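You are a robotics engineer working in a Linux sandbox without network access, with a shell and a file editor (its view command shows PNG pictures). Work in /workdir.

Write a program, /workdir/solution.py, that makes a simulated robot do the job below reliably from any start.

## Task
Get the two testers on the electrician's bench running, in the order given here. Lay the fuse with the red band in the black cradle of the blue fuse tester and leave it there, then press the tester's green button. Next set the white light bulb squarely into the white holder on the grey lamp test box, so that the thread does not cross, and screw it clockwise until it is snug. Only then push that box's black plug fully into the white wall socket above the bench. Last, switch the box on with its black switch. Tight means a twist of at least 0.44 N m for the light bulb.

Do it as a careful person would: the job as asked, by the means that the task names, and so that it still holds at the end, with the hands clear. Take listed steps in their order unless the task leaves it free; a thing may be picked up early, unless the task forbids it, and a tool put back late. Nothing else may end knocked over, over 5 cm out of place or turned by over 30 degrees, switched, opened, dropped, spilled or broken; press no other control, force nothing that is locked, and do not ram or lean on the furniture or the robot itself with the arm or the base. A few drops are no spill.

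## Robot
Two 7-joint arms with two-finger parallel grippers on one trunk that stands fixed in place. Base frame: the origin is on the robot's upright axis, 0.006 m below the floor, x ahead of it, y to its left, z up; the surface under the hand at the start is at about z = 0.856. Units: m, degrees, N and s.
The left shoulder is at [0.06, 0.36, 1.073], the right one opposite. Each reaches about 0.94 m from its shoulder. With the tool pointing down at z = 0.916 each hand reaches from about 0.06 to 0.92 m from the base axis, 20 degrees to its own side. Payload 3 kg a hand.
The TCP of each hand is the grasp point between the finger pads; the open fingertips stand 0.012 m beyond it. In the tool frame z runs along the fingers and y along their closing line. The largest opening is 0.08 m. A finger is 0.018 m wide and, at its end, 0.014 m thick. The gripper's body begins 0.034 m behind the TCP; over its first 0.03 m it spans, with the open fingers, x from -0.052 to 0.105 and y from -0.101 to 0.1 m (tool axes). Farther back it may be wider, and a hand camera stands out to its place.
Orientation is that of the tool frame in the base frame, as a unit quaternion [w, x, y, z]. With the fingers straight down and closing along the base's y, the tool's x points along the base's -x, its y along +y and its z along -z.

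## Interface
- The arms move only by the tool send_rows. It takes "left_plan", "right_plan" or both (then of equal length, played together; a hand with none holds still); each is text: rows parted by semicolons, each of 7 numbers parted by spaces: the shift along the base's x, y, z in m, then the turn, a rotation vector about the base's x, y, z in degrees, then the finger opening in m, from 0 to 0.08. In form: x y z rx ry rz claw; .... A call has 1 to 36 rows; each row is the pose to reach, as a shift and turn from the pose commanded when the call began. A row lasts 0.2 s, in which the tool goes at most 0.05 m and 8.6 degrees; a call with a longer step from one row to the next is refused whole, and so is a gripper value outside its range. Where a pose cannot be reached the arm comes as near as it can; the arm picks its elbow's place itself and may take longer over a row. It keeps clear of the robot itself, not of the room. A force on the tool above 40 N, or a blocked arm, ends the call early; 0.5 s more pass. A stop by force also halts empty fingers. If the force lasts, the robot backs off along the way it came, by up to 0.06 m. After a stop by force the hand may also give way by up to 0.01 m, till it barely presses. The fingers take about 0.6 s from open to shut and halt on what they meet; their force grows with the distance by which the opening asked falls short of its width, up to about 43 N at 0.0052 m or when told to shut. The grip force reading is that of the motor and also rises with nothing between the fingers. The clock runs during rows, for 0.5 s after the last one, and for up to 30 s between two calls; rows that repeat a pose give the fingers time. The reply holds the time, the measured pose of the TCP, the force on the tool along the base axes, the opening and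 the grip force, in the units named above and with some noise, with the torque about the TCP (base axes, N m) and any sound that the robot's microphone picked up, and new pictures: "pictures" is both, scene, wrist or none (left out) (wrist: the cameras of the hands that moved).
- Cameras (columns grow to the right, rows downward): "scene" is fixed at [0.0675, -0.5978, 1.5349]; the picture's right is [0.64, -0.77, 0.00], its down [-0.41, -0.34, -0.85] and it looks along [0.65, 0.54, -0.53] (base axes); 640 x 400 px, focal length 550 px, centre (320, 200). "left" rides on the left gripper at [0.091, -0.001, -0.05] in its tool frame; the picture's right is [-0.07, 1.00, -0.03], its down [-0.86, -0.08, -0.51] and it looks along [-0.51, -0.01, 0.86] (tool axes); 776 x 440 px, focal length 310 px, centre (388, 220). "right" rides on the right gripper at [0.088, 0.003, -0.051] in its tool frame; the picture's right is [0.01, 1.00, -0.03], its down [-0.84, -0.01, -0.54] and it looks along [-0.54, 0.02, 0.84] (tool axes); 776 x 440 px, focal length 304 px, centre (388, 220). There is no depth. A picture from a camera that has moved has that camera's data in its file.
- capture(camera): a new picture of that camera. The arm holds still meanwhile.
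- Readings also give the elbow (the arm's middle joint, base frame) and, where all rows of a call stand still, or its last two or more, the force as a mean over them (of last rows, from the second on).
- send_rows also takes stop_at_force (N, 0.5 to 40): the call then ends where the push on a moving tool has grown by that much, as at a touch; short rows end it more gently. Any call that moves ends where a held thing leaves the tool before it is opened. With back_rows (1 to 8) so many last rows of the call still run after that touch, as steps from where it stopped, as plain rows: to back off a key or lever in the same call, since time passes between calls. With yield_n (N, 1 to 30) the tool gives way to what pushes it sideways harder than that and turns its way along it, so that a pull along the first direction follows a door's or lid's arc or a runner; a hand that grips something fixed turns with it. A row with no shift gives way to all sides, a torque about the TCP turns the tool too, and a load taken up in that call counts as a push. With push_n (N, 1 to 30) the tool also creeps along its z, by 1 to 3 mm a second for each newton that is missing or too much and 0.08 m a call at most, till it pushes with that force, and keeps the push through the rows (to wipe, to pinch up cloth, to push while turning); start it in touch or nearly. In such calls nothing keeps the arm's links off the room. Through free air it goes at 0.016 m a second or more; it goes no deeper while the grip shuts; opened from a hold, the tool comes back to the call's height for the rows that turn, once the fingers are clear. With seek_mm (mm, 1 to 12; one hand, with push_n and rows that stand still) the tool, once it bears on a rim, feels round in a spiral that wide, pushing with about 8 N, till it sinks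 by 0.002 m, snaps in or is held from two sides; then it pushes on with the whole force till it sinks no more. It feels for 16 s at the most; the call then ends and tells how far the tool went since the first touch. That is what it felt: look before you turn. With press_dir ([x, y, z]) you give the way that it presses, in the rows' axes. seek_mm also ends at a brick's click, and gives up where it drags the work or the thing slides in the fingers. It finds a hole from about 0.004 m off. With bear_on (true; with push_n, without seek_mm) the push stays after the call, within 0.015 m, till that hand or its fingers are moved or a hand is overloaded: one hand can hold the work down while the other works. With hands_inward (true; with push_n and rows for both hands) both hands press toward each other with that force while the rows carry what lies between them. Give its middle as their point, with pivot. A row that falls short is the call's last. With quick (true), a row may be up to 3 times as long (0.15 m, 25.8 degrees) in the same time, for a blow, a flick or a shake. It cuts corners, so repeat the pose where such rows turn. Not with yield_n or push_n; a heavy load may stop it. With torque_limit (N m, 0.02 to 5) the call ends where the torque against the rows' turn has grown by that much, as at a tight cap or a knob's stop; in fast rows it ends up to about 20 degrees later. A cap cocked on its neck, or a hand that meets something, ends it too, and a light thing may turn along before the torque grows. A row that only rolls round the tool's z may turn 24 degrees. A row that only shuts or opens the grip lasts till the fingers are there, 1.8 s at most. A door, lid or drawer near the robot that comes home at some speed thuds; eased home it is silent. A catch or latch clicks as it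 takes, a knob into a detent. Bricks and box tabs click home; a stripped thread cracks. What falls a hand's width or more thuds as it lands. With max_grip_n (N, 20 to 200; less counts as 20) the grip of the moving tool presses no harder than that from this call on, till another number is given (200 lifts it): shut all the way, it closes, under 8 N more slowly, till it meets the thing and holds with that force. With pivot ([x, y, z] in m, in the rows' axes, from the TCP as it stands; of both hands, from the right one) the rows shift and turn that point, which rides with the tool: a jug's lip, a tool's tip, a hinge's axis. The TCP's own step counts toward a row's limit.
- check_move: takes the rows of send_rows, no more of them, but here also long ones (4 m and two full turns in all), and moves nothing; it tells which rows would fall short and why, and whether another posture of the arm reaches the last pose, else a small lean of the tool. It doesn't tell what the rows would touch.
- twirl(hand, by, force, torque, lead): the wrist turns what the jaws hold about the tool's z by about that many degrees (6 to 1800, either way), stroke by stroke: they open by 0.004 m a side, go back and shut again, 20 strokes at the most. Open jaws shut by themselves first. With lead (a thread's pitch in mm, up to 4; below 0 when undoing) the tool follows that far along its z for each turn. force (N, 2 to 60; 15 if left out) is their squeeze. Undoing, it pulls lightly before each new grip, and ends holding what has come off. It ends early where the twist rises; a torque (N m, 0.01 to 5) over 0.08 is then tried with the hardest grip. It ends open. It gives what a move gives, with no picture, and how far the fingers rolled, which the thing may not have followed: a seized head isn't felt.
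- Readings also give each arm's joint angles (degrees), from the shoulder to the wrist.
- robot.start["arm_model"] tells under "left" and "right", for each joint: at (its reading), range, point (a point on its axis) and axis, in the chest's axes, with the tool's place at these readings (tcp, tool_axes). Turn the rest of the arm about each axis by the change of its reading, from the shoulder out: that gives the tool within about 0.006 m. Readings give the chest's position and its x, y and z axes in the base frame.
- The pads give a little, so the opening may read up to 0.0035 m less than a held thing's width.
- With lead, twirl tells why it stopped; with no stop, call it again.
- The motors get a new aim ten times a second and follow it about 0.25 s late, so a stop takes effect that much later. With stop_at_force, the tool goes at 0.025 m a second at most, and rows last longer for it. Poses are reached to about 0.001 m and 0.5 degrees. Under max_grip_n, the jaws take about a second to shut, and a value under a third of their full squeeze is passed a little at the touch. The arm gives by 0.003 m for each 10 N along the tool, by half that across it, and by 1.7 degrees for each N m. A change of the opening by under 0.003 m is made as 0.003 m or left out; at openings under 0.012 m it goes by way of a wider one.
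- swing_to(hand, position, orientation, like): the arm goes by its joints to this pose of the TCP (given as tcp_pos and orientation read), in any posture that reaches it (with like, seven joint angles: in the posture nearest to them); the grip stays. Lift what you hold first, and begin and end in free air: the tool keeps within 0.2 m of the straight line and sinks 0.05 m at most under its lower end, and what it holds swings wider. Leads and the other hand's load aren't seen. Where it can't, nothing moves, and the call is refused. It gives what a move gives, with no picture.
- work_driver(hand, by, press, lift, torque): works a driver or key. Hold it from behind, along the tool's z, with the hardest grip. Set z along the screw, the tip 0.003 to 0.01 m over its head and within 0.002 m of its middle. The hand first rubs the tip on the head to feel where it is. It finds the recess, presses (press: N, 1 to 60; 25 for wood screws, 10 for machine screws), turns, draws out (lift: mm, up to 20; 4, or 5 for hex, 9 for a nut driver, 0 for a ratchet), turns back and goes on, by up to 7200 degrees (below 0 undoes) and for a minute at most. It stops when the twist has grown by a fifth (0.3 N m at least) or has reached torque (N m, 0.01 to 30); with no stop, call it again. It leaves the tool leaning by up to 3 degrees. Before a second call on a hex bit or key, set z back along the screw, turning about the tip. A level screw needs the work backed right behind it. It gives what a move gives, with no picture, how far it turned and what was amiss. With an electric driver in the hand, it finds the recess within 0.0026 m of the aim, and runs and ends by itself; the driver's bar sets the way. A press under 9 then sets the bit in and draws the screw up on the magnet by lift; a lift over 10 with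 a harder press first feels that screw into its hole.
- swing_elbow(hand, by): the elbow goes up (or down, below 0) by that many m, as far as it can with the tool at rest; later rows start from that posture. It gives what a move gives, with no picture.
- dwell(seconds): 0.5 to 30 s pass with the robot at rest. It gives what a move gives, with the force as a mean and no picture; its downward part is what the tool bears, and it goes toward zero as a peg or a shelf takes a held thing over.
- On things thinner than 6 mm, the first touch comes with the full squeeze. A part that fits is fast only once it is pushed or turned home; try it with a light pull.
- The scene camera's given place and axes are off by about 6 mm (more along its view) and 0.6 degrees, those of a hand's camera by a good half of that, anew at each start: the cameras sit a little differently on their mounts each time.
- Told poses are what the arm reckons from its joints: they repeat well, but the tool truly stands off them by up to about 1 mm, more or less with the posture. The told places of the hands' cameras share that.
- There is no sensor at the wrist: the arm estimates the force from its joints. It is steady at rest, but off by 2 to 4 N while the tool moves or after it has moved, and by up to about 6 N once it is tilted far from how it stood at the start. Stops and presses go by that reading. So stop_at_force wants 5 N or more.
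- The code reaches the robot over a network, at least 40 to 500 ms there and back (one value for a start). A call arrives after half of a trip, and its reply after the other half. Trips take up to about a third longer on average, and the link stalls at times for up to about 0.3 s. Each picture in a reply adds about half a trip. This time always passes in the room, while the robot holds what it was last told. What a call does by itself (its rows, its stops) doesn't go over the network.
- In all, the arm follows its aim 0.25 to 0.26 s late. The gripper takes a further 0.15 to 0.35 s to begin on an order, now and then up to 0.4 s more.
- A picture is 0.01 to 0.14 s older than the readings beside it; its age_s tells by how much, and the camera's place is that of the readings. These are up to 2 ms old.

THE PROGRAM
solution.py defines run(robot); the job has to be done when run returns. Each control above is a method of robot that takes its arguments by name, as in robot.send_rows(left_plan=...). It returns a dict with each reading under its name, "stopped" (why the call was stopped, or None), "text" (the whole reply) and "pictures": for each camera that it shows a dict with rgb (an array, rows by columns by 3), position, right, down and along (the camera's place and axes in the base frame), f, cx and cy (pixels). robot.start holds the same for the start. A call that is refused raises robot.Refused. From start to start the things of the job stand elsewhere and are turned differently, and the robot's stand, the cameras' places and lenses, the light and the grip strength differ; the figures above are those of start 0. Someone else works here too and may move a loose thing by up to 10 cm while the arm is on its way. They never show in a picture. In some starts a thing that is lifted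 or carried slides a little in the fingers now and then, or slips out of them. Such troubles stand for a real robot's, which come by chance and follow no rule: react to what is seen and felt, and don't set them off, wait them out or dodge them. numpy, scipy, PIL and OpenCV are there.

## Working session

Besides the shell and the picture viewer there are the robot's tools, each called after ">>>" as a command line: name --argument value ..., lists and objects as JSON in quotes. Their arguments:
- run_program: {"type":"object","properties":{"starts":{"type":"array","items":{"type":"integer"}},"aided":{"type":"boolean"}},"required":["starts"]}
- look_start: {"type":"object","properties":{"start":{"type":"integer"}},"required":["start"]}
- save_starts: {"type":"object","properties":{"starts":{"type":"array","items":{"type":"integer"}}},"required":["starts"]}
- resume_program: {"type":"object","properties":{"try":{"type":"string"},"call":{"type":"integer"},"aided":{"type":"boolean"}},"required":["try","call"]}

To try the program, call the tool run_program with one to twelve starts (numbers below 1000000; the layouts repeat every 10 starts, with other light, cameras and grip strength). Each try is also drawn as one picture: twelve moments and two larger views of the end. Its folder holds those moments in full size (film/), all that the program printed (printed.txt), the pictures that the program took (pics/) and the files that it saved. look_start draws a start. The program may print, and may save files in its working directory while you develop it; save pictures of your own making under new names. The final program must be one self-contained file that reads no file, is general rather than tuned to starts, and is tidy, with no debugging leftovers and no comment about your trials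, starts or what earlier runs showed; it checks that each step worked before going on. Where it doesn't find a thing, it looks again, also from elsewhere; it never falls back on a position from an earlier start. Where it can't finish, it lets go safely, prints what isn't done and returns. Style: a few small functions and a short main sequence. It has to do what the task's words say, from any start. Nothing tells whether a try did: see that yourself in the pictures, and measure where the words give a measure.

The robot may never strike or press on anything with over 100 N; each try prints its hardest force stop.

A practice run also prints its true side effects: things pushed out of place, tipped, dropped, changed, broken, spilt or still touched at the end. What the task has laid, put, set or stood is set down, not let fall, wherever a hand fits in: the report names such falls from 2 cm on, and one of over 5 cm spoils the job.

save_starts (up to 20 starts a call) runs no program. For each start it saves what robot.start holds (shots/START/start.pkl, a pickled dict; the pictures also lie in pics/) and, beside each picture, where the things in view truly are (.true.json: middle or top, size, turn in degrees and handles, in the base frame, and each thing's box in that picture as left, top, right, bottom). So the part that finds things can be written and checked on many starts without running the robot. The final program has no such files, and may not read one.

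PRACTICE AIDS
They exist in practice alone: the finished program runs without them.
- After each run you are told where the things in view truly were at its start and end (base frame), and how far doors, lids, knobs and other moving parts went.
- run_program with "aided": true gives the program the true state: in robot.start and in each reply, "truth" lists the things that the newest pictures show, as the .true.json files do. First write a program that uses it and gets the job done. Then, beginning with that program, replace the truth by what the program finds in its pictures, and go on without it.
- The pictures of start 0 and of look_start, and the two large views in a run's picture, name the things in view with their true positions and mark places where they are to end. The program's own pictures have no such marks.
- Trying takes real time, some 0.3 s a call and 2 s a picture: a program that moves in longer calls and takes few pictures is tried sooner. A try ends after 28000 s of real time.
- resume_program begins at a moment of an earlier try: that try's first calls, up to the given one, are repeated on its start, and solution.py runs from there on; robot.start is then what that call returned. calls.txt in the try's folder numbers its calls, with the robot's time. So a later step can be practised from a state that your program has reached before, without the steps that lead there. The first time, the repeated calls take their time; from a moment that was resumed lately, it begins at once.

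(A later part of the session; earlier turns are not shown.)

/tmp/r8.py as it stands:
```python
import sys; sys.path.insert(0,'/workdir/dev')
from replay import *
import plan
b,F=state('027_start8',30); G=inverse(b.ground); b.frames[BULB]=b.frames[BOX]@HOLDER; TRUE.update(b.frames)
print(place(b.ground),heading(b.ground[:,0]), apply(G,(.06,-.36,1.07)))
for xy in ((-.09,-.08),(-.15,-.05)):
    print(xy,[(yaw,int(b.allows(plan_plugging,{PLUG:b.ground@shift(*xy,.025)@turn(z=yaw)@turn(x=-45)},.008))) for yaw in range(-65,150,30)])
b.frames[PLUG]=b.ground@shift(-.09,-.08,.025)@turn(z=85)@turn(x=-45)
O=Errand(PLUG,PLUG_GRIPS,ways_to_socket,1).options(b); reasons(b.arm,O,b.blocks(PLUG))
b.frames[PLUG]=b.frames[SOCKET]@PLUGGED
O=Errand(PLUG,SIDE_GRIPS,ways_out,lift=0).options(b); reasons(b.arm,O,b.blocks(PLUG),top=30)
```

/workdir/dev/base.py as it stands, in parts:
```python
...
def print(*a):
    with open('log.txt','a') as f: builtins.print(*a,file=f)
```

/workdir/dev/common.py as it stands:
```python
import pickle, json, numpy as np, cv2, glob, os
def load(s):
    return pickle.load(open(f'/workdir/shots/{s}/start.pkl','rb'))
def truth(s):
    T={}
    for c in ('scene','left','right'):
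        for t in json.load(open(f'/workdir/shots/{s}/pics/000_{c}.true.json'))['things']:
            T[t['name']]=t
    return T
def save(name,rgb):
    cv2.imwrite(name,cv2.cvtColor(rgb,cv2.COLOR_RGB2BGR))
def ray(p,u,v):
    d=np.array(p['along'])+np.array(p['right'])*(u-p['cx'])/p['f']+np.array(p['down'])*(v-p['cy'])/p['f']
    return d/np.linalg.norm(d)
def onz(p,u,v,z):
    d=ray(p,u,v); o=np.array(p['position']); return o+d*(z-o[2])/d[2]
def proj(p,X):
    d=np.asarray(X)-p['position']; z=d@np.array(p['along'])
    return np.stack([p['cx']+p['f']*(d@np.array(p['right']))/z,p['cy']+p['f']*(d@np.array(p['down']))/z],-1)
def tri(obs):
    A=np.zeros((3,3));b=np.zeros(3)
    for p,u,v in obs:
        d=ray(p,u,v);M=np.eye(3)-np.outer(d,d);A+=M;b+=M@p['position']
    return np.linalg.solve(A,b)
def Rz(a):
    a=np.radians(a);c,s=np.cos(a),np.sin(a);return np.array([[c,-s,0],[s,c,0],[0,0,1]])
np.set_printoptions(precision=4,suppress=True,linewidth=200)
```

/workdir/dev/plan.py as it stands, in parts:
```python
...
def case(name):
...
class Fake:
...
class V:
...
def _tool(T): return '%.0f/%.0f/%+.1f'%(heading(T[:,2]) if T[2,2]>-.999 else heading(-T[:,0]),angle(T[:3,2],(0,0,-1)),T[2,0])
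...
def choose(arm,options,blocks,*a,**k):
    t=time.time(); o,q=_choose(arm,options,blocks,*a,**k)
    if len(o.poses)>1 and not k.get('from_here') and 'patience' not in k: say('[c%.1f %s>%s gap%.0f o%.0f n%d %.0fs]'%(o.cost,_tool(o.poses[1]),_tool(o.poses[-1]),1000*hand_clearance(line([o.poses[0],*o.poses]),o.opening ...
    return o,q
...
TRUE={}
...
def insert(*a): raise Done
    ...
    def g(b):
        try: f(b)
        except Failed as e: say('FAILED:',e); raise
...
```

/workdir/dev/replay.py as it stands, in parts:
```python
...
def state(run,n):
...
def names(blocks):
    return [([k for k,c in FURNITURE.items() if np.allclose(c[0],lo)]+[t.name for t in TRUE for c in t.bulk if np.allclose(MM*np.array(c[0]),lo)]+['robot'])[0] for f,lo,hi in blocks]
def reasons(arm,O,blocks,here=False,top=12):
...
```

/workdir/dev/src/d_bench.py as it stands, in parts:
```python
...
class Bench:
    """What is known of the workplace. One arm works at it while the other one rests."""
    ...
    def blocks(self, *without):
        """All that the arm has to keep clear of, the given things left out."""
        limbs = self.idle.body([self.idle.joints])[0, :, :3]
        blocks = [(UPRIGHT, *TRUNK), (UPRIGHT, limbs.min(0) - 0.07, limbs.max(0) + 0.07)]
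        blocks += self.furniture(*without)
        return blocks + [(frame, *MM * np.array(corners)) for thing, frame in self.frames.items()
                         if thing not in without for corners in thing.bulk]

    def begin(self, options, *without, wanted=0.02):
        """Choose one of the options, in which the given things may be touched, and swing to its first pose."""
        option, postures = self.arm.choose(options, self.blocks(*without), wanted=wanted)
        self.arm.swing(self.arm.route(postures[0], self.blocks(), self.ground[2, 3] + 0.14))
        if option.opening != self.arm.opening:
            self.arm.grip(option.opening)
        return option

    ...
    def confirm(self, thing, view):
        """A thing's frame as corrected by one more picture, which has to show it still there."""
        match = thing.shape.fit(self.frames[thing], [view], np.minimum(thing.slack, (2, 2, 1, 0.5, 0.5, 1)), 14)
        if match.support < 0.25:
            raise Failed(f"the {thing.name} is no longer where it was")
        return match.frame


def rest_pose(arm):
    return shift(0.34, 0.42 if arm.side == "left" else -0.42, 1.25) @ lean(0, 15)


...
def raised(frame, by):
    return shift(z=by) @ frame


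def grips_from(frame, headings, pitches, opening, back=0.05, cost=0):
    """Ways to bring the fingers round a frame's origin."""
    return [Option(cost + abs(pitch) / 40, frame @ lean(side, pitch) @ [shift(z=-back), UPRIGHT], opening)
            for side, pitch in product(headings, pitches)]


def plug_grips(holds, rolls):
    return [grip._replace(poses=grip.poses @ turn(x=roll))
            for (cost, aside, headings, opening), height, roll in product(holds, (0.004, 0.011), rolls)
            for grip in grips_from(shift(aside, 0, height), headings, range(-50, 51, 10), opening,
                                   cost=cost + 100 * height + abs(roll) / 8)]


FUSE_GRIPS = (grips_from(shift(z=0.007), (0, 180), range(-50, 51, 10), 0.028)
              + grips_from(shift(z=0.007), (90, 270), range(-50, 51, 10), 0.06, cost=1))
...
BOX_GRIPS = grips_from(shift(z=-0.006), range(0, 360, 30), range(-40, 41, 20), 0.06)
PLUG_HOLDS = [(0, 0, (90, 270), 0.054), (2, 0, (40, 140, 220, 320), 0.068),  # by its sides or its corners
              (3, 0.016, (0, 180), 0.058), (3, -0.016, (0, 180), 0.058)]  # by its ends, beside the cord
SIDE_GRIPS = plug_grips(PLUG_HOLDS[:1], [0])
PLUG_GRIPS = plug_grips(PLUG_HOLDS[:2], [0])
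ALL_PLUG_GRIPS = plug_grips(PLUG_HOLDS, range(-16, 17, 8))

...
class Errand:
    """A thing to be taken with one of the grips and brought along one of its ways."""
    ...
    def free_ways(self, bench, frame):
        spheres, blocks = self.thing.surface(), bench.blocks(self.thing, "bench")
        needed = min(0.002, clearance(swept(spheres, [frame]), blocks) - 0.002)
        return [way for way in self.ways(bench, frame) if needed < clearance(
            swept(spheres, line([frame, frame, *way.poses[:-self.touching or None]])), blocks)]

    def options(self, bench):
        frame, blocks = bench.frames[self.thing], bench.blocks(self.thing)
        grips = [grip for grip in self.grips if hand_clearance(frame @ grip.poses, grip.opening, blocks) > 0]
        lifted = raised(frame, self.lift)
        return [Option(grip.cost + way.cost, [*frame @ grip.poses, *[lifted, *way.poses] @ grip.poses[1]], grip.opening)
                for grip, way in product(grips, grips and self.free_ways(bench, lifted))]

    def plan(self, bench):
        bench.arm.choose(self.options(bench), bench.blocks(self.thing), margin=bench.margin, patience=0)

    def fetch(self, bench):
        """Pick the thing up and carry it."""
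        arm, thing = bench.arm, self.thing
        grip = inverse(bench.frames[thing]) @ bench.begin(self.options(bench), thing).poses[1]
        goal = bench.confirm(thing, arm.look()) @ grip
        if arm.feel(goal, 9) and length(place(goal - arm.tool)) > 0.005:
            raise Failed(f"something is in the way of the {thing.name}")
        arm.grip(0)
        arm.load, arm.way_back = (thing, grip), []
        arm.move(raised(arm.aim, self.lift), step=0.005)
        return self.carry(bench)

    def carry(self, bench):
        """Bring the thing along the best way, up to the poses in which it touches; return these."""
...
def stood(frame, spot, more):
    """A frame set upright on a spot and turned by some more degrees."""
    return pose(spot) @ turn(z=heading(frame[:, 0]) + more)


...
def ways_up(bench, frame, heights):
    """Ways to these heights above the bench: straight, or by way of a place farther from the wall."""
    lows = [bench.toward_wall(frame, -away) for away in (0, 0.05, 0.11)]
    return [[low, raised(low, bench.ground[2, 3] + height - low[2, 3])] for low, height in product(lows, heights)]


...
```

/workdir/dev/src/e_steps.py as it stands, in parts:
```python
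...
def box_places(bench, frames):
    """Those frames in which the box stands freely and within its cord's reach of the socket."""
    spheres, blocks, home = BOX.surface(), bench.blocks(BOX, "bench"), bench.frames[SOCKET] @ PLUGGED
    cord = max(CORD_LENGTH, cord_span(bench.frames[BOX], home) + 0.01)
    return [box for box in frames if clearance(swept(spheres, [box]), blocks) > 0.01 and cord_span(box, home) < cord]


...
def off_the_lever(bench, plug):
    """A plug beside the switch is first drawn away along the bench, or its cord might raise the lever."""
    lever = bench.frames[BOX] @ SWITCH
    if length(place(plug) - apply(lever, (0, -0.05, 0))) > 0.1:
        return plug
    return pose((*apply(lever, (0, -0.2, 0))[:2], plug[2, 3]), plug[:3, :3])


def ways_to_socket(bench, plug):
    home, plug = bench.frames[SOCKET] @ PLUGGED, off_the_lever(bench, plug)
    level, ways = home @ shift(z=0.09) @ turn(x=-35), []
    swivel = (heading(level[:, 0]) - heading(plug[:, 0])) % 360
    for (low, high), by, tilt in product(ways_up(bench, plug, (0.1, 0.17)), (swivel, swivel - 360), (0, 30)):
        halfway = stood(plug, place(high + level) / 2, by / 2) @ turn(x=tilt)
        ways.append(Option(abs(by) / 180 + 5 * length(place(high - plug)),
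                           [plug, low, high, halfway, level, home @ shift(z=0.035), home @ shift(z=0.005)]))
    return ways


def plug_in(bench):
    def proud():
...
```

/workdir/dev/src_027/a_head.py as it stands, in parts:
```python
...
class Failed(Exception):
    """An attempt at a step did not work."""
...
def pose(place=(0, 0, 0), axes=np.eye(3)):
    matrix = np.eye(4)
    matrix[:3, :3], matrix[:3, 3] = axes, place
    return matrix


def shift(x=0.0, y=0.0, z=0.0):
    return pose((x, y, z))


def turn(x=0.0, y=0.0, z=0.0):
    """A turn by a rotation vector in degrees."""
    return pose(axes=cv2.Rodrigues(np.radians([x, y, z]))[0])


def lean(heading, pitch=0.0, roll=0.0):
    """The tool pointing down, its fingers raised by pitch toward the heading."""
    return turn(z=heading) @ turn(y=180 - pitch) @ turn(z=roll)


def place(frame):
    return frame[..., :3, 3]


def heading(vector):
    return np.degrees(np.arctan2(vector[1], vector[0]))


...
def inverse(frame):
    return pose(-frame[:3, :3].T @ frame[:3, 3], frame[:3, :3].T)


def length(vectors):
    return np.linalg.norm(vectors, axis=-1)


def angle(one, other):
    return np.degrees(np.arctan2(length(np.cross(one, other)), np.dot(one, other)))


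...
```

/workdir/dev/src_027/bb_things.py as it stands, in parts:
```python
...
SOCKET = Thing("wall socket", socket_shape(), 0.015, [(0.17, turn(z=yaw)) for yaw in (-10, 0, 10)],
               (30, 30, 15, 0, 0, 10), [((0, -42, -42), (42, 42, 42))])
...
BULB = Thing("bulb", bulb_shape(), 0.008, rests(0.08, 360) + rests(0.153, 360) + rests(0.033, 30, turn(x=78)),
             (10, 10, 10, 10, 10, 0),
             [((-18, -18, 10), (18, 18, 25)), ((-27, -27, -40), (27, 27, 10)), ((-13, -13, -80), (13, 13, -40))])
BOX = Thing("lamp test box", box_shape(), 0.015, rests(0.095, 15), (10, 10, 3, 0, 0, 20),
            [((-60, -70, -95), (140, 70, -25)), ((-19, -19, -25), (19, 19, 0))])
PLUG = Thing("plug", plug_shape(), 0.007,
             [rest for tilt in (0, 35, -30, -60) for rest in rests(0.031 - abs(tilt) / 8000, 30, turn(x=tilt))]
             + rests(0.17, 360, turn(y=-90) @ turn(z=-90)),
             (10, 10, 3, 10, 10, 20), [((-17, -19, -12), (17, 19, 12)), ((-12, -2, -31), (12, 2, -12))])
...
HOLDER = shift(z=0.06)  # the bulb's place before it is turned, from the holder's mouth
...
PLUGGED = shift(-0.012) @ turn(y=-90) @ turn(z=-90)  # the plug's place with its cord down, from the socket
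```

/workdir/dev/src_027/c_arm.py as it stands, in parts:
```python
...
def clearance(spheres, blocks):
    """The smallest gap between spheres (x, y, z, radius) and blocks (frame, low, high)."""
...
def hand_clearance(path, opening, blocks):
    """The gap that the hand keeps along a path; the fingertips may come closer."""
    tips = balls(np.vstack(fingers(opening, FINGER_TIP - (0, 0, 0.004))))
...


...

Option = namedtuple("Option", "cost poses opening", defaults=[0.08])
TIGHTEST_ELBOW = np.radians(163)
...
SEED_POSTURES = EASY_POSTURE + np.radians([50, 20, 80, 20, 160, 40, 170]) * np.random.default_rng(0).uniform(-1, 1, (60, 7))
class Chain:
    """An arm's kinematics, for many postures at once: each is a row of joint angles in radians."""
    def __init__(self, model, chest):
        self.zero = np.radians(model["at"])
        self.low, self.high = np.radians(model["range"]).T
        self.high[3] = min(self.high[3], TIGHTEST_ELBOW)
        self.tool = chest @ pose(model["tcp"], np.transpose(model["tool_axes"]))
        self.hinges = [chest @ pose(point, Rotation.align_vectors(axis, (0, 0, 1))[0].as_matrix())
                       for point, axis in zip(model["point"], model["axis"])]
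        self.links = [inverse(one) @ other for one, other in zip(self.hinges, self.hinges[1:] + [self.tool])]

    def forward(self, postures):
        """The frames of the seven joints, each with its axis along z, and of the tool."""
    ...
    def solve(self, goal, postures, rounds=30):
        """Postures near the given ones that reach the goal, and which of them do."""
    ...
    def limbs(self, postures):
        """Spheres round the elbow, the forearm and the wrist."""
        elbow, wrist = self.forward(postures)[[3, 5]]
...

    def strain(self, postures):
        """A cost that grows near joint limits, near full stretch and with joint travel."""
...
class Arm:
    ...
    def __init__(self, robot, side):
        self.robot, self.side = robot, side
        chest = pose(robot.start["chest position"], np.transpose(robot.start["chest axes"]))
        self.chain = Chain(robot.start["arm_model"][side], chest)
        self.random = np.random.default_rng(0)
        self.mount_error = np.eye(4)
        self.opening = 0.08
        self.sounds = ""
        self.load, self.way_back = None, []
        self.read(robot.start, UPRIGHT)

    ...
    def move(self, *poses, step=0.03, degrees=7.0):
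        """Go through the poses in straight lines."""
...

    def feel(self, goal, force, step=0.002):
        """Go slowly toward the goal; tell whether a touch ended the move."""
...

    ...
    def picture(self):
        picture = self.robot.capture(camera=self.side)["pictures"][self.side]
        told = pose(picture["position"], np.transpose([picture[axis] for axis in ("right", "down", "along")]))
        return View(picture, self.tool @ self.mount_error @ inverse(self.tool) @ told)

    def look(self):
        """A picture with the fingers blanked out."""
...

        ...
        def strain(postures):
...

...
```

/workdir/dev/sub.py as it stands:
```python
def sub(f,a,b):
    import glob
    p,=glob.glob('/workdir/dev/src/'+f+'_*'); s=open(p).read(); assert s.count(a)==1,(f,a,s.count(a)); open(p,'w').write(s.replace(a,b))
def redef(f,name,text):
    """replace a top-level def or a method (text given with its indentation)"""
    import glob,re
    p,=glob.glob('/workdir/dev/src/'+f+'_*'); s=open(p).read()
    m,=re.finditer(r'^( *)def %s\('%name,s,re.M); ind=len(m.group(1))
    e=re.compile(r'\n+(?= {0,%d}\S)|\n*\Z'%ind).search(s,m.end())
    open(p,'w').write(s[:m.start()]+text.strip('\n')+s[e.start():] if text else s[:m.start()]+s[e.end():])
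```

>>> resume_program --try "027_start3" --call 277 --aided true

```text
start 3: the program ran to its end; ended at 645 s after 53 calls; force stops 0; side effects: none; picture: runs/030_start3/film.png
truly, at the start (base frame, m): red fuse middle [0.545, -0.101, 0.864], turned -105.0 degrees; fuse cradle top [0.383, 0.004, 0.896], turned -95.0 degrees; fuse test button middle [0.464, -0.049, 0.9], slid to -0.0 (shut 0.0, open 0.004); lamp test box middle [0.656, -0.464, 0.902], turned -4.0 degrees; lamp test box plug middle [0.735, -0.589, 0.876], turned 113.0 degrees; lamp test box socket middle [0.774, -0.659, 1.025], turned -93.0 degrees; lamp test switch middle [0.7, -0.55, 0.884], turned to -0.0 degrees (shut 0.0, open 50.0); clips drawer middle [0.695, -0.454, 1.442], slid to 0.0253 (shut 0.0, open 0.128); glands drawer middle [0.701, -0.354, 1.442], slid to 0.0254 (shut 0.0, open 0.128); earths drawer middle [0.721, -0.455, 1.377], slid to 0.0 (shut 0.0, open 0.128); saddles drawer middle [0.721, -0.455, 1.312], slid to -0.0 (shut 0.0, open 0.128); studs drawer middle [0.726, -0.355, 1.377], slid to 0.0 (shut 0.0, open 0.128); crimps drawer middle [0.726, -0.355, 1.312], slid to 0.0 (shut 0.0, open 0.128); crimps packet middle [0.729, -0.355, 1.31], turned -93.0 degrees; markers drawer middle [0.721, -0.455, 1.247], slid to -0.0 (shut 0.0, open 0.128); pins drawer middle [0.707, -0.254, 1.377], slid to 0.0252 (shut 0.0, open 0.128)
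truly, at the end (base frame, m): lamp test box middle [0.643, -0.453, 0.902], turned -13.0 degrees; lamp test box plug middle [0.648, -0.63, 0.871], turned -153.0 degrees; lamp test switch middle [0.673, -0.545, 0.884], turned to -0.0 degrees (shut 0.0, open 50.0); lamp test box cord middle [0.701, -0.534, 0.874]; double socket plate middle [0.397, -0.542, 0.868], turned -97.0 degrees; double socket plate middle [0.396, -0.54, 0.859], turned -100.0 degrees; double socket plate middle [0.285, -0.529, 0.868], turned -92.0 degrees; single back box middle [0.38, -0.367, 0.872], turned -88.0 degrees; markers drawer middle [0.721, -0.455, 1.247], slid to -0.0 (shut 0.0, open 0.128); markers packet middle [0.734, -0.45, 1.245], turned -80.0 degrees; voltage pen middle [0.409, 0.232, 0.864], turned -83.0 degrees
truly, parts that move: fuse test button slides from 0 (shut) to 4 (open) mm: -0 at the start, -0 to -0 on the way, -0 at the end; lamp test switch turns from 0 (shut) to 50 (open) degrees: -0 at the start, -0 to -0 on the way, -0 at the end; clips drawer slides from 0 (shut) to 128 (open) mm: 25.3 at the start, 25.3 to 25.3 on the way, 25.3 at the end; glands drawer slides from 0 (shut) to 128 (open) mm: 25.4 at the start, 25.4 to 25.4 on the way, 25.4 at the end; earths drawer slides from 0 (shut) to 128 (open) mm: 0 at the start, 0 to 0 on the way, 0 at the end; saddles drawer slides from 0 (shut) to 128 (open) mm: -0 at the start, -0 to -0 on the way, -0 at the end; studs drawer slides from 0 (shut) to 128 (open) mm: 0 at the start, 0 to 0 on the way, 0 at the end; crimps drawer slides from 0 (shut) to 128 (open) mm: 0 at the start, 0 to 0 on the way, 0 at the end
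```

```bash
cd /workdir && W=220 dev/lg 030
```

```text
=== 030_start3
# chose of 18 cost 0.2 -40/35/0.6 -> 140/0/-0.0 gap 21 open 0.045
!8 r t 578.9 [0.6276, -0.6554, 0.894] F [2.7, -0.8, 3.5] M [0.66, 0.13, -0.3] w 0.0357 {'force': 6} 
#> grip 0.0357 16.6 0.0391
#> [(-10, -10, 0.46, 12), (1, 21, 0.69, 26), (13, 21, 0.69, 26), (24, 21, 0.7, 27), (35, 21, 0.69, 27)]
#0 [16] held plug sup 0.67 ev 25 err [7. -6.2 8.] yaw -131 tilt 21.3 (true -132 27)
# slide [0.2 -0. 0.] [0. 0.1 -0.] w 0.0362
#> 25 35 p -10 -> 21 (want 35) dz 1.2 -40/35/0.6 grip at [0.5 -5.1 2.1] Fz [3.5 2. 3.2 7.3] Fh [2.8 2.7 3.5 3.5]
# chose of 18 cost 0.0 73/36/-0.6 -> 76/1/0.0 gap 13 open 0.045
!22 r t 600.7 [0.6395, -0.6693, 0.8874] F [0.8, -0.9, 0.5] M [0.1, -0.02, -0.03] w 0.0362 {'force': 6} 
#> grip 0.0362 40.9 0.036
#> [(21, 20, 0.73, 29), (8, 8, 0.56, 15), (-5, 20, 0.73, 29), (-17, -31, 0.71, 29), (-30, -31, 0.7, 28)]
#1 [30] held plug sup 0.72 ev 29 err [-4. -11.6 8.2] yaw 165 tilt 20.3 (true 166 30)
# slide [0. 0. -0.] [0. 0.1 -0.] w 0.0354
#> -15 -30 p 21 -> 20 (want -30) dz -0.5 73/36/-0.6 grip at [0.1 1.2 1.8] Fz [0.5 6.1 11.5 14.2] Fh [1.2 0.7 1.2 2.1]
# chose of 18 cost 0.0 62/5/-0.1 -> 75/1/0.0 gap 38 open 0.045
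!33 r t 616.3 [0.6235, -0.6472, 0.8912] F [-1.9, -1.5, 0.0] M [0.18, -0.2, -0.16] w 0.0354 {'force': 6} 
#> grip 0.0354 17.1 0.0362
#> [(20, 21, 0.28, -1), (24, 20, 0.51, 14), (28, 18, 0.38, 6), (31, 22, 0.52, 15), (35, 21, 0.48, 13)]
#2 [40] held plug sup 0.50 ev 14 err [-3.7 -12.7 8.1] yaw 167 tilt 22.3 (true 166 43)
# slide [0.1 -0. 0.] [0. -0. -0.] w 0.036
#> 15 35 p 20 -> 22 (want 35) dz 4.6 62/5/-0.1 grip at [-0.6 0.8 3.7] Fz [0. 15.1 19.1] Fh [2.4 4.4 7.]
# chose of 18 cost 0.0 77/37/-0.6 -> 72/1/0.0 gap 11 open 0.045
!44 r t 631.5 [0.6386, -0.6766, 0.8868] F [-0.2, 0.6, 0.4] M [-0.12, -0.05, -0.27] w 0.036 {'force': 6} 
#> grip 0.036 0.0 0.036
#> [(22, 22, 0.08, -7), (9, 9, 0.1, -5), (-4, -4, 0.06, -8), (-17, -17, 0.06, -9), (-30, -30, 0.08, -7)]
#! FAILED the plug is not in the hand
cpu 6 pictures 9
```

```bash
cd /workdir && cat dev/fits.py | head -30; python3 dev/fits.py 030_start3 0 1 2
```

```text
import sys; sys.path.insert(0,'/workdir/dev')
from vis import *
d=sorted(glob.glob('/workdir/runs/%s*'%sys.argv[1]))[0]; L=logof(d); F=pickle.load(open(d+'/fits.pkl','rb'))
TH={t.name:t for t in globals().values() if isinstance(t,Thing)}; ims=[]
for i in map(int,sys.argv[2:]):
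    kind,n,fr,V=F[i]
    for k,c in V:
        v=View(L[k],c); v.rgb=L[k]['rgb']; ims.append(overlay(v,TH[n].shape,fr,380,1.6,0.7,f'#{i} p{k} {kind} {n}'))
save('/tmp/m.png',grid(ims,min(4,len(ims))))
```

View /tmp/m.png

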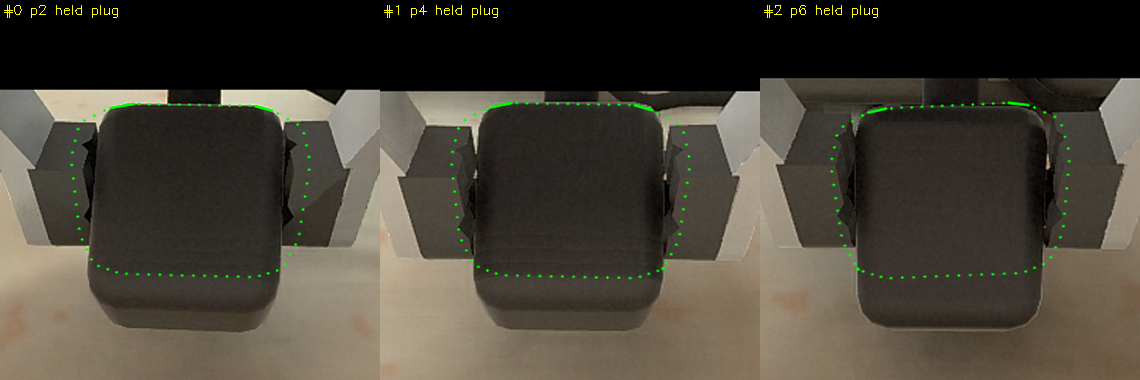

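```bash
cd /workdir
cat > /tmp/ik.py <<'E'
import sys; sys.path.insert(0,'/workdir/dev')
from replay import *
import plan
b,F=state('027_start8',30); ch=b.arm.chain; b.frames[BULB]=b.frames[BOX]@HOLDER; bl=b.blocks(PLUG)
def solve2(self, goal, postures, rounds=30):
    for _ in range(rounds):
        frames = self.forward(postures)
        axes, tools = frames[:7, :, :3, 2], frames[7]
        reached = np.abs(goal - tools).max((1, 2)) < 5e-4
        if reached.all(): break
        error = np.c_[place(goal - tools), np.cross(tools[:, :3, :3], goal[:3, :3], axis=-2).sum(2) / 2]
        motions = np.dstack([np.cross(axes, place(tools - frames[:7])), axes]).swapaxes(0, 1)
        free=motions
        for _ in range(2):
            change = (free @ np.linalg.solve(free.swapaxes(1, 2) @ free + 1e-4 * np.eye(6), error[..., None]))[...,0]
            new = postures + change / np.maximum(1, np.abs(change).max(1,keepdims=True) / 0.4)
            clipped=np.clip(new, self.low + 0.06, self.high - 0.06)
            free=motions*(clipped!=postures)[...,None]
        postures=clipped
    return postures, reached
R=np.random.default_rng(0)
WIDE=np.radians([0,40,0,100,0,45,-45])+np.radians([70,45,120,20,160,60,160])*R.uniform(-1,1,(60,7))
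ALL=R.uniform(ch.low,ch.high,(1000,7))
for L,roll in product((60,70,80,90,100,110,120),(0,180)):
    T=b.frames[SOCKET]@shift(-.023)@lean(0,L,roll); o=[]
    for f,S in ((Chain.solve,SEED_POSTURES),(solve2,SEED_POSTURES),(Chain.solve,WIDE),(solve2,WIDE),(solve2,ALL)):
        q,ok=f(ch,T,S); q=[x for x in q[ok] if clearance(ch.limbs([x]),bl)>.01]; o.append((int(ok.sum()),len(q)))
    print(L,roll,o,np.degrees(min(q,key=lambda x:ch.strain(x[None]))).round() if q else '')
E
python3 /tmp/ik.py
```

```text
60 0 [(42, 26), (51, 36), (43, 29), (51, 34), (480, 325)] [-21.  43.  18.  90.   1. -12. -15.]
60 180 [(54, 29), (52, 25), (51, 35), (53, 32), (501, 317)] [ -21.   43.   17.   90.   -3.  -12. -190.]
70 0 [(36, 36), (44, 44), (39, 39), (43, 43), (390, 390)] [  -1.   43.   -5.   72.  141.    7. -139.]
70 180 [(47, 47), (53, 53), (36, 36), (52, 52), (476, 476)] [ -0.  43.  -6.  72. 140.   7.  42.]
80 0 [(5, 5), (24, 24), (5, 5), (21, 21), (204, 204)] [   3.   41.  -13.   79.  161.   22. -154.]
80 180 [(11, 11), (41, 41), (8, 8), (41, 41), (302, 302)] [  3.  41. -13.  79. 161.  22.  26.]
90 0 [(0, 0), (0, 0), (0, 0), (0, 0), (0, 0)] 
90 180 [(0, 0), (0, 0), (0, 0), (0, 0), (0, 0)] 
100 0 [(2, 1), (25, 17), (3, 1), (22, 15), (226, 111)] [ -39.   49.   38.   88.  161.   45. -192.]
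100 180 [(6, 6), (48, 30), (10, 8), (39, 25), (302, 172)] [-59.  77.  74.  83. 149.  32. -43.]
110 0 [(5, 3), (25, 17), (6, 2), (23, 15), (232, 106)] [ -38.   52.   37.   89.  157.   59. -191.]
110 180 [(11, 9), (49, 30), (14, 9), (40, 25), (336, 185)] [-52.  65.  58.  87. 146.  51. -24.]
120 0 [(9, 5), (25, 17), (9, 3), (20, 13), (242, 106)] [ -44.   61.   45.   87.  147.   68. -196.]
120 180 [(19, 13), (46, 27), (20, 7), (39, 18), (355, 147)] [-44.  62.  47.  87. 146.  67. -16.]
```

```bash
cd /workdir && python3 - <<'E'
import sys; sys.path.insert(0,'dev')
from sub import *
sub('c',"""        self.tool = chest @ pose(model["tcp"], np.transpose(model["tool_axes"]))""",
"""        self.tool = chest @ told_pose(model["tcp"], model["tool_axes"])""")
sub('c',"""pose(robot.start["chest position"], np.transpose(robot.start["chest axes"]))""","""told_pose(robot.start["chest position"], robot.start["chest axes"])""")
sub('c',"""pose(picture["position"], np.transpose([picture[axis] for axis in ("right", "down", "along")]))""","""told_pose(picture["position"], [picture[axis] for axis in ("right", "down", "along")])""")
sub('a','''def shift(x=0.0''','''def told_pose(place, axes):
    """A pose from a list of rounded axes."""
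    return pose(place, Rotation.from_matrix(np.transpose(axes)).as_matrix())


def shift(x=0.0''')
redef('c','solve','''
    def solve(self, goal, postures, rounds=25):
        """Postures near the given ones that reach the goal, and which of them do."""
        for _ in range(rounds):
            frames = self.forward(postures)
            axes, tools = frames[:7, :, :3, 2], frames[7]
            reached = np.abs(goal - tools).max((1, 2)) < 5e-4
            if reached.all():
                break
            error = np.c_[place(goal - tools), np.cross(tools[:, :3, :3], goal[:3, :3], axis=-2).sum(2) / 2]
            motions = np.dstack([np.cross(axes, place(tools - frames[:7])), axes]).swapaxes(0, 1)
            unstopped = self.step(postures, motions, error) != postures
            postures = self.step(postures, motions * unstopped[..., None], error)
        return postures, reached

    def step(self, postures, motions, error):
        """One damped step against the tool's error, within the joints' limits."""
        change = motions @ np.linalg.solve(motions.swapaxes(1, 2) @ motions + 1e-4 * np.eye(6), error[..., None])
        change = change[..., 0] / np.maximum(1, np.abs(change).max(1) / 0.4)
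        return np.clip(postures + change, self.low + 0.06, self.high - 0.06)
''')
E
python3 /tmp/ik.py | cut -c1-120; python3 - <<'E'
import pickle,glob,numpy as np
for f in sorted(glob.glob('/workdir/shots/*/start.pkl'))[:6]:
    m=pickle.load(open(f,'rb'))['arm_model']; print([np.round(np.abs(np.array(m[s]['tool_axes'])@np.array(m[s]['tool_axes']).T-np.eye(3)).max(),5) for s in m if s in('left','right')])
E
```

```text
60 0 [(51, 36), (51, 36), (48, 32), (51, 34), (480, 325)] [-21.  43.  18.  90.   1. -12. -15.]
60 180 [(50, 25), (52, 25), (52, 31), (53, 32), (501, 317)] [ -21.   43.   17.   90.   -3.  -12. -190.]
70 0 [(44, 44), (44, 44), (42, 42), (43, 43), (390, 390)] [  -1.   43.   -5.   72.  141.    7. -139.]
70 180 [(51, 51), (53, 53), (50, 50), (52, 52), (476, 476)] [ -0.  43.  -6.  72. 140.   7.  42.]
80 0 [(24, 24), (24, 24), (21, 21), (21, 21), (204, 204)] [   3.   41.  -13.   79.  161.   22. -154.]
80 180 [(41, 41), (41, 41), (38, 38), (41, 41), (302, 302)] [  3.  41. -13.  79. 161.  22.  26.]
90 0 [(0, 0), (0, 0), (0, 0), (0, 0), (0, 0)] 
90 180 [(0, 0), (0, 0), (0, 0), (0, 0), (0, 0)] 
100 0 [(25, 17), (25, 17), (20, 14), (22, 15), (226, 111)] [ -39.   49.   38.   88.  161.   45. -192.]
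100 180 [(47, 30), (48, 30), (38, 24), (39, 25), (302, 172)] [-59.  77.  74.  83. 149.  32. -43.]
110 0 [(25, 17), (25, 17), (18, 12), (23, 15), (232, 106)] [ -38.   52.   37.   89.  157.   59. -191.]
110 180 [(49, 30), (49, 30), (39, 24), (40, 25), (336, 185)] [-52.  65.  58.  87. 146.  51. -24.]
120 0 [(24, 16), (25, 17), (19, 12), (20, 13), (242, 106)] [ -44.   61.   45.   87.  147.   68. -196.]
120 180 [(46, 27), (46, 27), (38, 17), (39, 18), (355, 147)] [-44.  62.  47.  87. 146.  67. -16.]
[np.float64(0.0), np.float64(0.0)]
[np.float64(0.0), np.float64(0.0)]
[np.float64(0.0), np.float64(0.0)]
[np.float64(0.0), np.float64(0.0)]
[np.float64(0.0), np.float64(0.0)]
[np.float64(1e-05), np.float64(0.0)]
```

```bash
cd /workdir && python3 - <<'E'
import sys; sys.path.insert(0,'dev')
from sub import *
sub('c',"""told_pose(model["tcp"], model["tool_axes"])""","""pose(model["tcp"], np.transpose(model["tool_axes"]))""")
sub('c',"""told_pose(robot.start["chest position"], robot.start["chest axes"])""","""pose(robot.start["chest position"], np.transpose(robot.start["chest axes"]))""")
sub('c',"""told_pose(picture["position"], [picture[axis] for axis in ("right", "down", "along")])""","""pose(picture["position"], np.transpose([picture[axis] for axis in ("right", "down", "along")]))""")
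redef('a','told_pose','')
E
python3 - <<'E'
import sys; sys.path.insert(0,'/workdir/dev')
from replay import *
b,F=state('027_start8',30); ch=b.arm.chain
for L in (80,85,88,90,92,95,100):
    T=b.frames[SOCKET]@shift(-.023)@lean(0,L,180); q,ok=ch.solve(T,SEED_POSTURES); E=np.abs(T-ch.forward(q)[7]).max((1,2)); print(L,ok.sum(),np.sort(E)[:3],np.degrees(q[E.argmin()]).round())
print(lean(0,90)); print(ch.forward(SEED_POSTURES[:1])[7,0])
E
```

```text
80 41 [0. 0. 0.] [  3.  41. -13.  79. 161.  22.  26.]
85 0 [0.0172 0.0289 0.0289] [-13.  41.   5.  79. 161.  26.  13.]
88 0 [0.0345 0.0345 0.0411] [-45.  96.  91.  74.  -4. -30.  89.]
90 0 [0.0578 0.058  0.058 ] [ -30.   80.   48.   56.  -26.  -30. -206.]
92 0 [0.0029 0.0029 0.0029] [-55.  68.  67.  81. 161.  27. -42.]
95 30 [0. 0. 0.] [-45.  53.  49.  85. 161.  36. -21.]
100 47 [0. 0. 0.] [-44.  52.  46.  87. 158.  44. -17.]
[[ 0.  0.  1.  0.]
 [ 0.  1.  0.  0.]
 [-1.  0.  0.  0.]
 [ 0.  0.  0.  1.]]
[[-0.4287  0.2477  0.8688  0.5903]
 [ 0.7512 -0.4366  0.4951 -0.7008]
 [ 0.5019  0.8649  0.0011  1.5103]
 [ 0.      0.      0.      1.    ]]
```

```bash
cd /workdir && python3 - <<'E'
import sys; sys.path.insert(0,'dev')
from sub import *
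redef('d','plug_grips','''
def plug_grips(holds, rolls):
    """Ways to grip the plug, with a third pose: the square hold into which the squeeze rolls it."""
    return [grip._replace(poses=[*grip.poses @ turn(x=roll), grip.poses[1]])
            for (cost, aside, headings, opening), height, roll in product(holds, (0.004, 0.011), rolls)
            for grip in grips_from(shift(aside, 0, height), headings, range(-50, 51, 10), opening,
                                   cost=cost + 100 * height + abs(roll) / 8)]
''')
sub('d',"(2, 0, (40, 140, 220, 320), 0.068)","(3, 0, (40, 140, 220, 320), 0.068)")
sub('d',"PLUG_GRIPS = plug_grips(PLUG_HOLDS[:2], [0])\n","PLUG_GRIPS = plug_grips(PLUG_HOLDS[:2], [0]) + plug_grips(PLUG_HOLDS[:1], (-14, -7, 7, 14))\n")
sub('d',"range(-16, 17, 8)","range(-14, 15, 7)")
redef('d','options','''
    def options(self, bench):
        frame, blocks = bench.frames[self.thing], bench.blocks(self.thing)
        grips = [grip for grip in self.grips if hand_clearance(frame @ grip.poses[:2], grip.opening, blocks) > 0]
        lifted = raised(frame, self.lift)
        return [Option(cost + way.cost, [*frame @ poses[:2], *[lifted, *way.poses] @ poses[-1]], opening)
                for (cost, poses, opening), way in product(grips, grips and self.free_ways(bench, lifted))]
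''')
redef('d','fetch','''
    def fetch(self, bench):
        """Pick the thing up and carry it."""
        arm, thing, frame = bench.arm, self.thing, bench.frames[self.thing]
        touch, lifted = bench.begin(self.options(bench), thing).poses[1:3]
        correction = bench.confirm(thing, arm.look()) @ inverse(frame)
        if arm.feel(correction @ touch, 9) and length(place(correction @ touch - arm.tool)) > 0.005:
            raise Failed(f"something is in the way of the {thing.name}")
        arm.grip(0)
        arm.load, arm.way_back = (thing, inverse(raised(frame, self.lift)) @ lifted), []
        arm.move(correction @ lifted, step=0.005)
        return self.carry(bench)
''')
redef('e','ways_to_socket','''
def ways_to_socket(bench, plug):
    home, plug, ways = bench.frames[SOCKET] @ PLUGGED, off_the_lever(bench, plug), []
    far, near, seat = (home @ shift(z=out) for out in (0.09, 0.035, 0.005))
    swivel = (heading(home[:, 0]) - heading(plug[:, 0])) % 360
    for (low, high), by, (tilt, dip) in product(ways_up(bench, plug, (0.1, 0.17)), (swivel, swivel - 360),
                                                ((0, 35), (30, 35), (60, 0))):
        halfway = stood(plug, place(high + far) / 2, by / 2) @ turn(x=tilt)
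        ways.append(Option(abs(by) / 180 + 5 * length(place(high - plug)),
                           [plug, low, high, halfway, far @ turn(x=-dip), near, seat]))
    return ways
''')
E
sed -i '/^b.frames\[PLUG\]=b.frames\[SOCKET\]/,$d' /tmp/r8.py; python3 /tmp/r8.py | cut -c1-220; dev/pp all 2 3 8 4
```

```text
[ 0.9113 -0.4656  0.8546] -0.8318774377904874 [-0.8527  0.0932  0.2154]
(-0.09, -0.08) [(-65, 0), (-35, 0), (-5, 0), (25, 0), (55, 0), (85, 0), (115, 0), (145, 0)]
(-0.15, -0.05) [(-65, 0), (-35, 0), (-5, 0), (25, 0), (55, 0), (85, 0), (115, 0), (145, 0)]
  -6/35/+0.6>-1/100/-1.0 {'hand lamp test box -1': 16, 'hand lamp test box -0': 8, 'hand lamp test box -2': 8, 'lost6': 4, 'hand wall socket 2': 2}
  -6/25/+0.4>-1/110/-0.9 {'hand lamp test box 3': 11, 'lost8': 9, 'lost6': 6, 'hand wall socket -3': 2, 'hand wall socket 2': 2}
  -6/35/-0.6>-1/100/+1.0 {'hand lamp test box -5': 44}
  -29/37/+0.6>-1/100/-1.0 {'hand lamp test box -0': 8, 'hand lamp test box -2': 8, 'hand lamp test box 2': 2, 'hand wall socket 2': 1, 'hand wall socket -4': 1}
  -36/28/+0.4>-1/110/-0.9 {'hand lamp test box 3': 11, 'lost8': 9, 'lost6': 6, 'hand wall socket -3': 2, 'hand wall socket 2': 2}
  18/37/-0.6>-1/100/+1.0 {'hand lamp test box -5': 44}
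  -18/36/+0.6>-1/100/-1.0 {'hand lamp test box -1': 16, 'hand lamp test box -0': 8, 'hand lamp test box -2': 8, 'lost6': 4, 'hand wall socket 2': 2}
  -22/26/+0.4>-1/110/-0.9 {'hand lamp test box 3': 11, 'lost8': 9, 'lost6': 6, 'hand wall socket -3': 2, 'hand wall socket 2': 2}
  6/36/-0.6>-1/100/+1.0 {'hand lamp test box -5': 44}
  3/55/+0.8>-1/80/-1.0 {'hand lamp test box -4': 27, 'hand lamp test box -1': 13, 'hand lamp test box -2': 10, 'hand wall socket -2': 1, 'hand wall socket -1': 1}
  4/45/+0.7>-1/90/-1.0 {'hand lamp test box -2': 16, 'hand lamp test box -3': 8, 'hand lamp test box -0': 8, 'hand lamp test box 2': 4, 'lost8': 3}
  6/36/+0.6>-1/100/-1.0 {'hand lamp test box -1': 16, 'hand lamp test box -0': 8, 'hand lamp test box -2': 8, 'lost6': 4, 'hand wall socket 2': 2}
ok  2 all [c2.5 30/40/-0.6>-50/40/-0.6 gap16 o80 n8 5s] [c4.5 79/20/-0.3>10/77/+0.6 gap8 o68 n10 1s] [c0.1 -88/45/+0.7>-88/9/+0.2 gap17 o30 n7 0s] calls 105 13s
ok  8 all [c0.1 8/0/-0.0>-6/0/-0.0 gap50 o60 n7 1s] put lamp test box [-0.18  0.04] -4 [c1.1 114/40/-0.6>-21/40/-0.6 gap43 o60 n7 0s] put lamp test box [-0.11  0.17] -139 [c2.1 60/50/-0.8>-10/50/-0.8 gap8 o80 n8 2s] [c1.3 68/10/-0.2>-2/100/-1.0 gap8 o54 n10 3s] [c0.0 -51/40/+0.6>-51/4/+0.1 gap14 o30 n7 0s] calls 219 182s
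ok  4 all [c4.2 19/30/-0.5>19/30/-0.5 gap14 o58 n7 3s] put plug [-0.11  0.04] 14 [c3.4 90/60/-0.9>-20/60/-0.9 gap12 o80 n8 1s] [c2.5 74/12/+0.2>5/100/+1.0 gap8 o54 n10 4s] [c0.2 -46/50/+0.8>-46/14/+0.2 gap12 o30 n7 0s] calls 168 143s
ok  3 all [c2.8 37/31/+0.5>23/30/+0.5 gap5 o54 n7 1s] put plug [-0.11 -0.02] 116 [c0.6 -4/20/-0.3>-11/20/-0.3 gap11 o60 n7 1s] put lamp test box [-0.18  0.21] -8 [c2.8 60/50/-0.8>-20/50/-0.8 gap14 o80 n8 2s] [c2.2 23/10/-0.2>-3/80/+1.0 gap25 o54 n10 5s] [c1.5 57/43/+0.6>6/15/+0.1 gap11 o30 n7 0s] calls 196 344s
```

```bash
cd /workdir && cat >> dev/replay.py <<'E'
def fresh(name):
    G,F=case(name); b=Bench(Fake()); b.ground=G; TRUE.update({vars(plan)[k]:G@v for k,v in F.items()}); TRUE[SOCKET]=G@shift(z=.17); b.frames=dict(TRUE)
    for a in(b.arm,b.idle): a.move(rest_pose(a))
    return b
def show(b,n,f): f=inverse(b.ground)@f; print(n,place(f).round(3),'yaw %.0f tilt %.0f top->%.0f'%(heading(f[:,0]),angle(f[:3,2],(0,0,1)),heading(f[:,2])))
E
python3 - <<'E' | cut -c1-200
import sys; sys.path.insert(0,'/workdir/dev')
from replay import *
for n in '3','4','8':
    b=fresh(n); b.frames[BULB]=b.frames[BOX]@HOLDER; show(b,'plug',b.frames[PLUG]); t=time.time()
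    O=Errand(PLUG,PLUG_GRIPS,ways_to_socket,1).options(b); print(n,len(O),time.time()-t); reasons(b.arm,O,b.blocks(PLUG),top=8)
E
```

```text
plug [-0.032  0.068  0.031] yaw 116 tilt 0 top->0
3 72 0.13533663749694824
  44/42/+0.6>-3/50/-0.8 {'hand wall socket -2': 23, 'hand wall socket -4': 1}
plug [-0.025  0.062  0.03 ] yaw 14 tilt 0 top->0
4 72 0.11448264122009277
  -21/40/-0.6>-28/66/+0.5 {'lost7': 4, 'lost8': 2}
plug [-0.026  0.184  0.032] yaw 115 tilt 0 top->0
8 0 0.0662987232208252
```

```bash
cd /workdir && python3 - <<'E'
import sys; sys.path.insert(0,'dev')
from sub import *
sub('c','''Option = namedtuple("Option", "cost poses opening", defaults=[0.08])''','''Option = namedtuple("Option", "cost poses opening hold", defaults=[0.08, None])''')
redef('d','grips_from','''
def grips_from(frame, headings, pitches, opening, back=0.05, cost=0):
    """Ways to bring the fingers round a frame's origin."""
    holds = [(frame @ lean(side, pitch), cost + abs(pitch) / 40) for side, pitch in product(headings, pitches)]
    return [Option(cost, [hold @ shift(z=-back), hold], opening, hold) for hold, cost in holds]
''')
redef('d','plug_grips','''
def plug_grips(holds, rolls):
    """Ways to grip the plug; where the hand is rolled, the squeeze rolls the plug square to it."""
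    return [grip._replace(poses=grip.poses @ turn(x=roll))
            for (cost, aside, headings, opening), height, roll in product(holds, (0.004, 0.011), rolls)
            for grip in grips_from(shift(aside, 0, height), headings, range(-50, 51, 10), opening,
                                   cost=cost + 100 * height + abs(roll) / 8)]
''')
redef('d','options','''
    def options(self, bench):
        frame, blocks = bench.frames[self.thing], bench.blocks(self.thing)
        grips = [grip for grip in self.grips if hand_clearance(frame @ grip.poses, grip.opening, blocks) > 0]
        lifted = raised(frame, self.lift)
        return [Option(cost + way.cost, [*frame @ poses, lifted @ poses[1], *way.poses @ hold], opening, hold)
                for (cost, poses, opening, hold), way in product(grips, grips and self.free_ways(bench, lifted))]
''')
redef('d','fetch','''
    def fetch(self, bench):
        """Pick the thing up and carry it."""
        arm, thing, way = bench.arm, self.thing, bench.begin(self.options(bench), self.thing)
        goal = bench.confirm(thing, arm.look()) @ inverse(bench.frames[thing]) @ way.poses[1]
        if arm.feel(goal, 9) and length(place(goal - arm.tool)) > 0.005:
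            raise Failed(f"something is in the way of the {thing.name}")
        arm.grip(0)
        arm.load, arm.way_back = (thing, way.hold), []
        arm.move(raised(arm.aim, self.lift), step=0.005)
        return self.carry(bench)
''')
E
cat > /tmp/tip.py <<'E'
import sys; sys.path.insert(0,'/workdir/dev')
from replay import *
import plan
def feas(b,grips):
    try: o,q=b.arm.choose(Errand(PLUG,grips,plan.ways_to_socket,1).options(b),b.blocks(PLUG),margin=.005,patience=0); return '%4.0f'%angle(o.poses[-1][:3,2],(0,0,-1))
    except Blocked: return '   -'
for n in sys.argv[1:]:
    b=fresh(n); b.frames[BOX]=b.ground@shift(-.1,.3,.095)@turn(z=-110); b.frames[BULB]=b.frames[BOX]@HOLDER; o=''; t=time.time()
    for yaw in range(-180,180,30):
        b.frames[PLUG]=b.ground@shift(-.13,-.05,.024)@turn(z=yaw)@turn(x=-45); o+=feas(b,SIDE_GRIPS)
    print(n,place(b.ground)[:2].round(2),o,'%.0fs'%(time.time()-t),flush=True)
E
echo 0 1 2 3 4 5 6 7 8 9 | xargs -P2 -n1 python3 /tmp/tip.py
```

```text
0 [ 0.95 -0.34]  110   -   -   -   -   - 100 100 100 100   - 110 10s
1 [ 0.85 -0.41]  110 110   -   -   -   - 110 100 100 100 100 110 16s
2 [ 0.86 -0.54]  110   -   -   -   -   - 100 100 100 100 100 110 11s
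3 [ 0.76 -0.66]   80 110   -   -   -   -  90  90  90 100 100 110 13s
4 [ 0.95 -0.33]  110   -   -   -   -   - 110 100 100 100   - 110 17s
5 [ 0.82 -0.44]  110 110   -   -   -   - 110 100 100 100 100 110 17s
6 [ 0.79 -0.43]  110 110   -   -   -   - 110 100 100 100 100 110 17s
7 [ 0.95 -0.32]  110   -   -   -   -   - 110 100 100 100   - 110 17s
8 [ 0.91 -0.47]  110   -   -   -   -   - 100 100 100 100   - 110 11s
9 [ 0.84 -0.32]  110 110   -   -   -   - 110 100 100 100 100 110 16s
```

```bash
cd /workdir && python3 - <<'E' | cut -c1-200
import sys; sys.path.insert(0,'/workdir/dev')
from replay import *
import plan
for n in '3','4','8':
    b=fresh(n); b.frames[BULB]=b.frames[BOX]@HOLDER; f=b.frames[PLUG]; bl=b.blocks(PLUG); N=names(bl); show(b,'box',b.frames[BOX]); R=[]
    for p,roll,h,y,side in product(range(-60,61,10),range(-28,29,7),(.011,.014),(-.006,0,.006),(90,270)):
        T=f@shift(0,y,h)@turn(x=-p)@lean(side)@turn(x=roll); P=[T@shift(z=-.05),T,raised(T,.012)]
        R.append((hand_clearance(P,.05,bl),p,roll,h,y,side,P))
    R.sort(key=lambda e:-e[0]); seen=set()
    for c,p,roll,h,y,side,P in R:
        if (p,side) in seen or c<0: continue
        seen.add((p,side)); q,ok=b.arm.chain.solve(P[1],SEED_POSTURES); l=max([clearance(b.arm.chain.limbs([x]),bl) for x in q[ok]]+[-1])
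        print(' %.0f'%(c*1000),'p',p,'roll',roll,h,y,side,plan._tool(P[1]),N[np.argmin([hand_clearance(P,.05,[x]) for x in bl])],'limb %.0f'%(l*1000))
    print(len(Errand(PLUG,PLUG_GRIPS,ways_to_socket,1).free_ways(b,raised(f,.012))))
E
```

```text
box [-0.157  0.189  0.095] yaw -1 tilt 0 top->0
 12 p 60 roll 21 0.014 0.006 90 47/62/+0.9 lamp test box limb 86
 3 p 50 roll 14 0.014 0.006 90 41/51/+0.8 lamp test box limb 70
 2 p 30 roll 7 0.011 0 90 37/31/+0.5 wall socket limb 56
 2 p 40 roll -7 0.014 0 270 34/41/-0.6 lamp test box limb 59
 2 p 40 roll 7 0.014 -0.006 90 34/41/+0.6 lamp test box limb 55
36
box [-0.057  0.33   0.095] yaw -141 tilt 0 top->0
 9 p 40 roll 28 0.011 0.006 90 -31/47/+0.6 back wall limb 72
 9 p 50 roll 28 0.014 -0.006 90 -36/55/+0.8 back wall limb 61
 6 p 30 roll 28 0.011 0.006 90 -24/40/+0.5 back wall limb 85
 3 p 30 roll -28 0.011 -0.006 270 -24/40/-0.5 back wall limb 84
 3 p 20 roll -28 0.011 0.006 270 -14/34/-0.3 back wall limb 97
 3 p 20 roll 28 0.011 0.006 90 -14/34/+0.3 back wall limb 97
36
box [-0.17   0.042  0.096] yaw 10 tilt 0 top->0
 15 p 30 roll 28 0.014 -0.006 270 -24/40/-0.5 lamp test box limb 59
 10 p 30 roll -28 0.014 0 90 -24/40/+0.5 lamp test box limb 30
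 8 p 40 roll -28 0.014 -0.006 90 -17/47/+0.6 lamp test box limb 26
 8 p 40 roll 28 0.014 -0.006 270 -17/47/-0.6 lamp test box limb 38
 4 p 50 roll -28 0.014 -0.006 90 -12/55/+0.8 lamp test box limb 1
36
```

```bash
cd /workdir && cat > /tmp/tip2.py <<'E'
import sys; sys.path.insert(0,'/workdir/dev')
from replay import *
import plan
def feas(b,grips):
    try: o,q=b.arm.choose(Errand(PLUG,grips,plan.ways_to_socket,1).options(b),b.blocks(PLUG),margin=.004,patience=0); return 'Y'
    except Blocked: return '-'
b=fresh('8'); yaw=int(sys.argv[1]); GR=[g for g in PLUG_GRIPS if g.opening<.06 and g.hold[2,3]>.01 and g.hold[1,2]<.4]
for hx,hy in product((-.25,-.18,-.11),(.12,.19,.26)):
    B=b.ground@shift(hx,hy,.095)@turn(z=yaw); b.frames.pop(PLUG,0); b.frames.pop(BULB,0); b.frames[BOX]=TRUE[BOX]
    if not box_places(b,[B]): continue
    b.frames[BOX]=B; b.frames[BULB]=B@HOLDER; o=''; t=time.time()
    for rel in ((.16,.115),(.19,.11),(.22,.08)):
        for yr in (85,105,125):
            b.frames[PLUG]=B@shift(*rel,.024-.095)@turn(z=yr)@turn(x=-45); o+=feas(b,GR)
        o+=' '
    if 'Y' in o: print(yaw,hx,hy,o,'%.0fs'%(time.time()-t),flush=True)
E
echo 0 -30 -60 -80 -100 -120 -140 180 | timeout 570 xargs -P2 -n1 python3 /tmp/tip2.py
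```

```text
-100 -0.18 0.19 --- --- YY-  4s
-120 -0.11 0.19 --- --- -YY  2s
-100 -0.18 0.26 --- --- --Y  1s
-120 -0.11 0.26 --- --- --Y  1s
```

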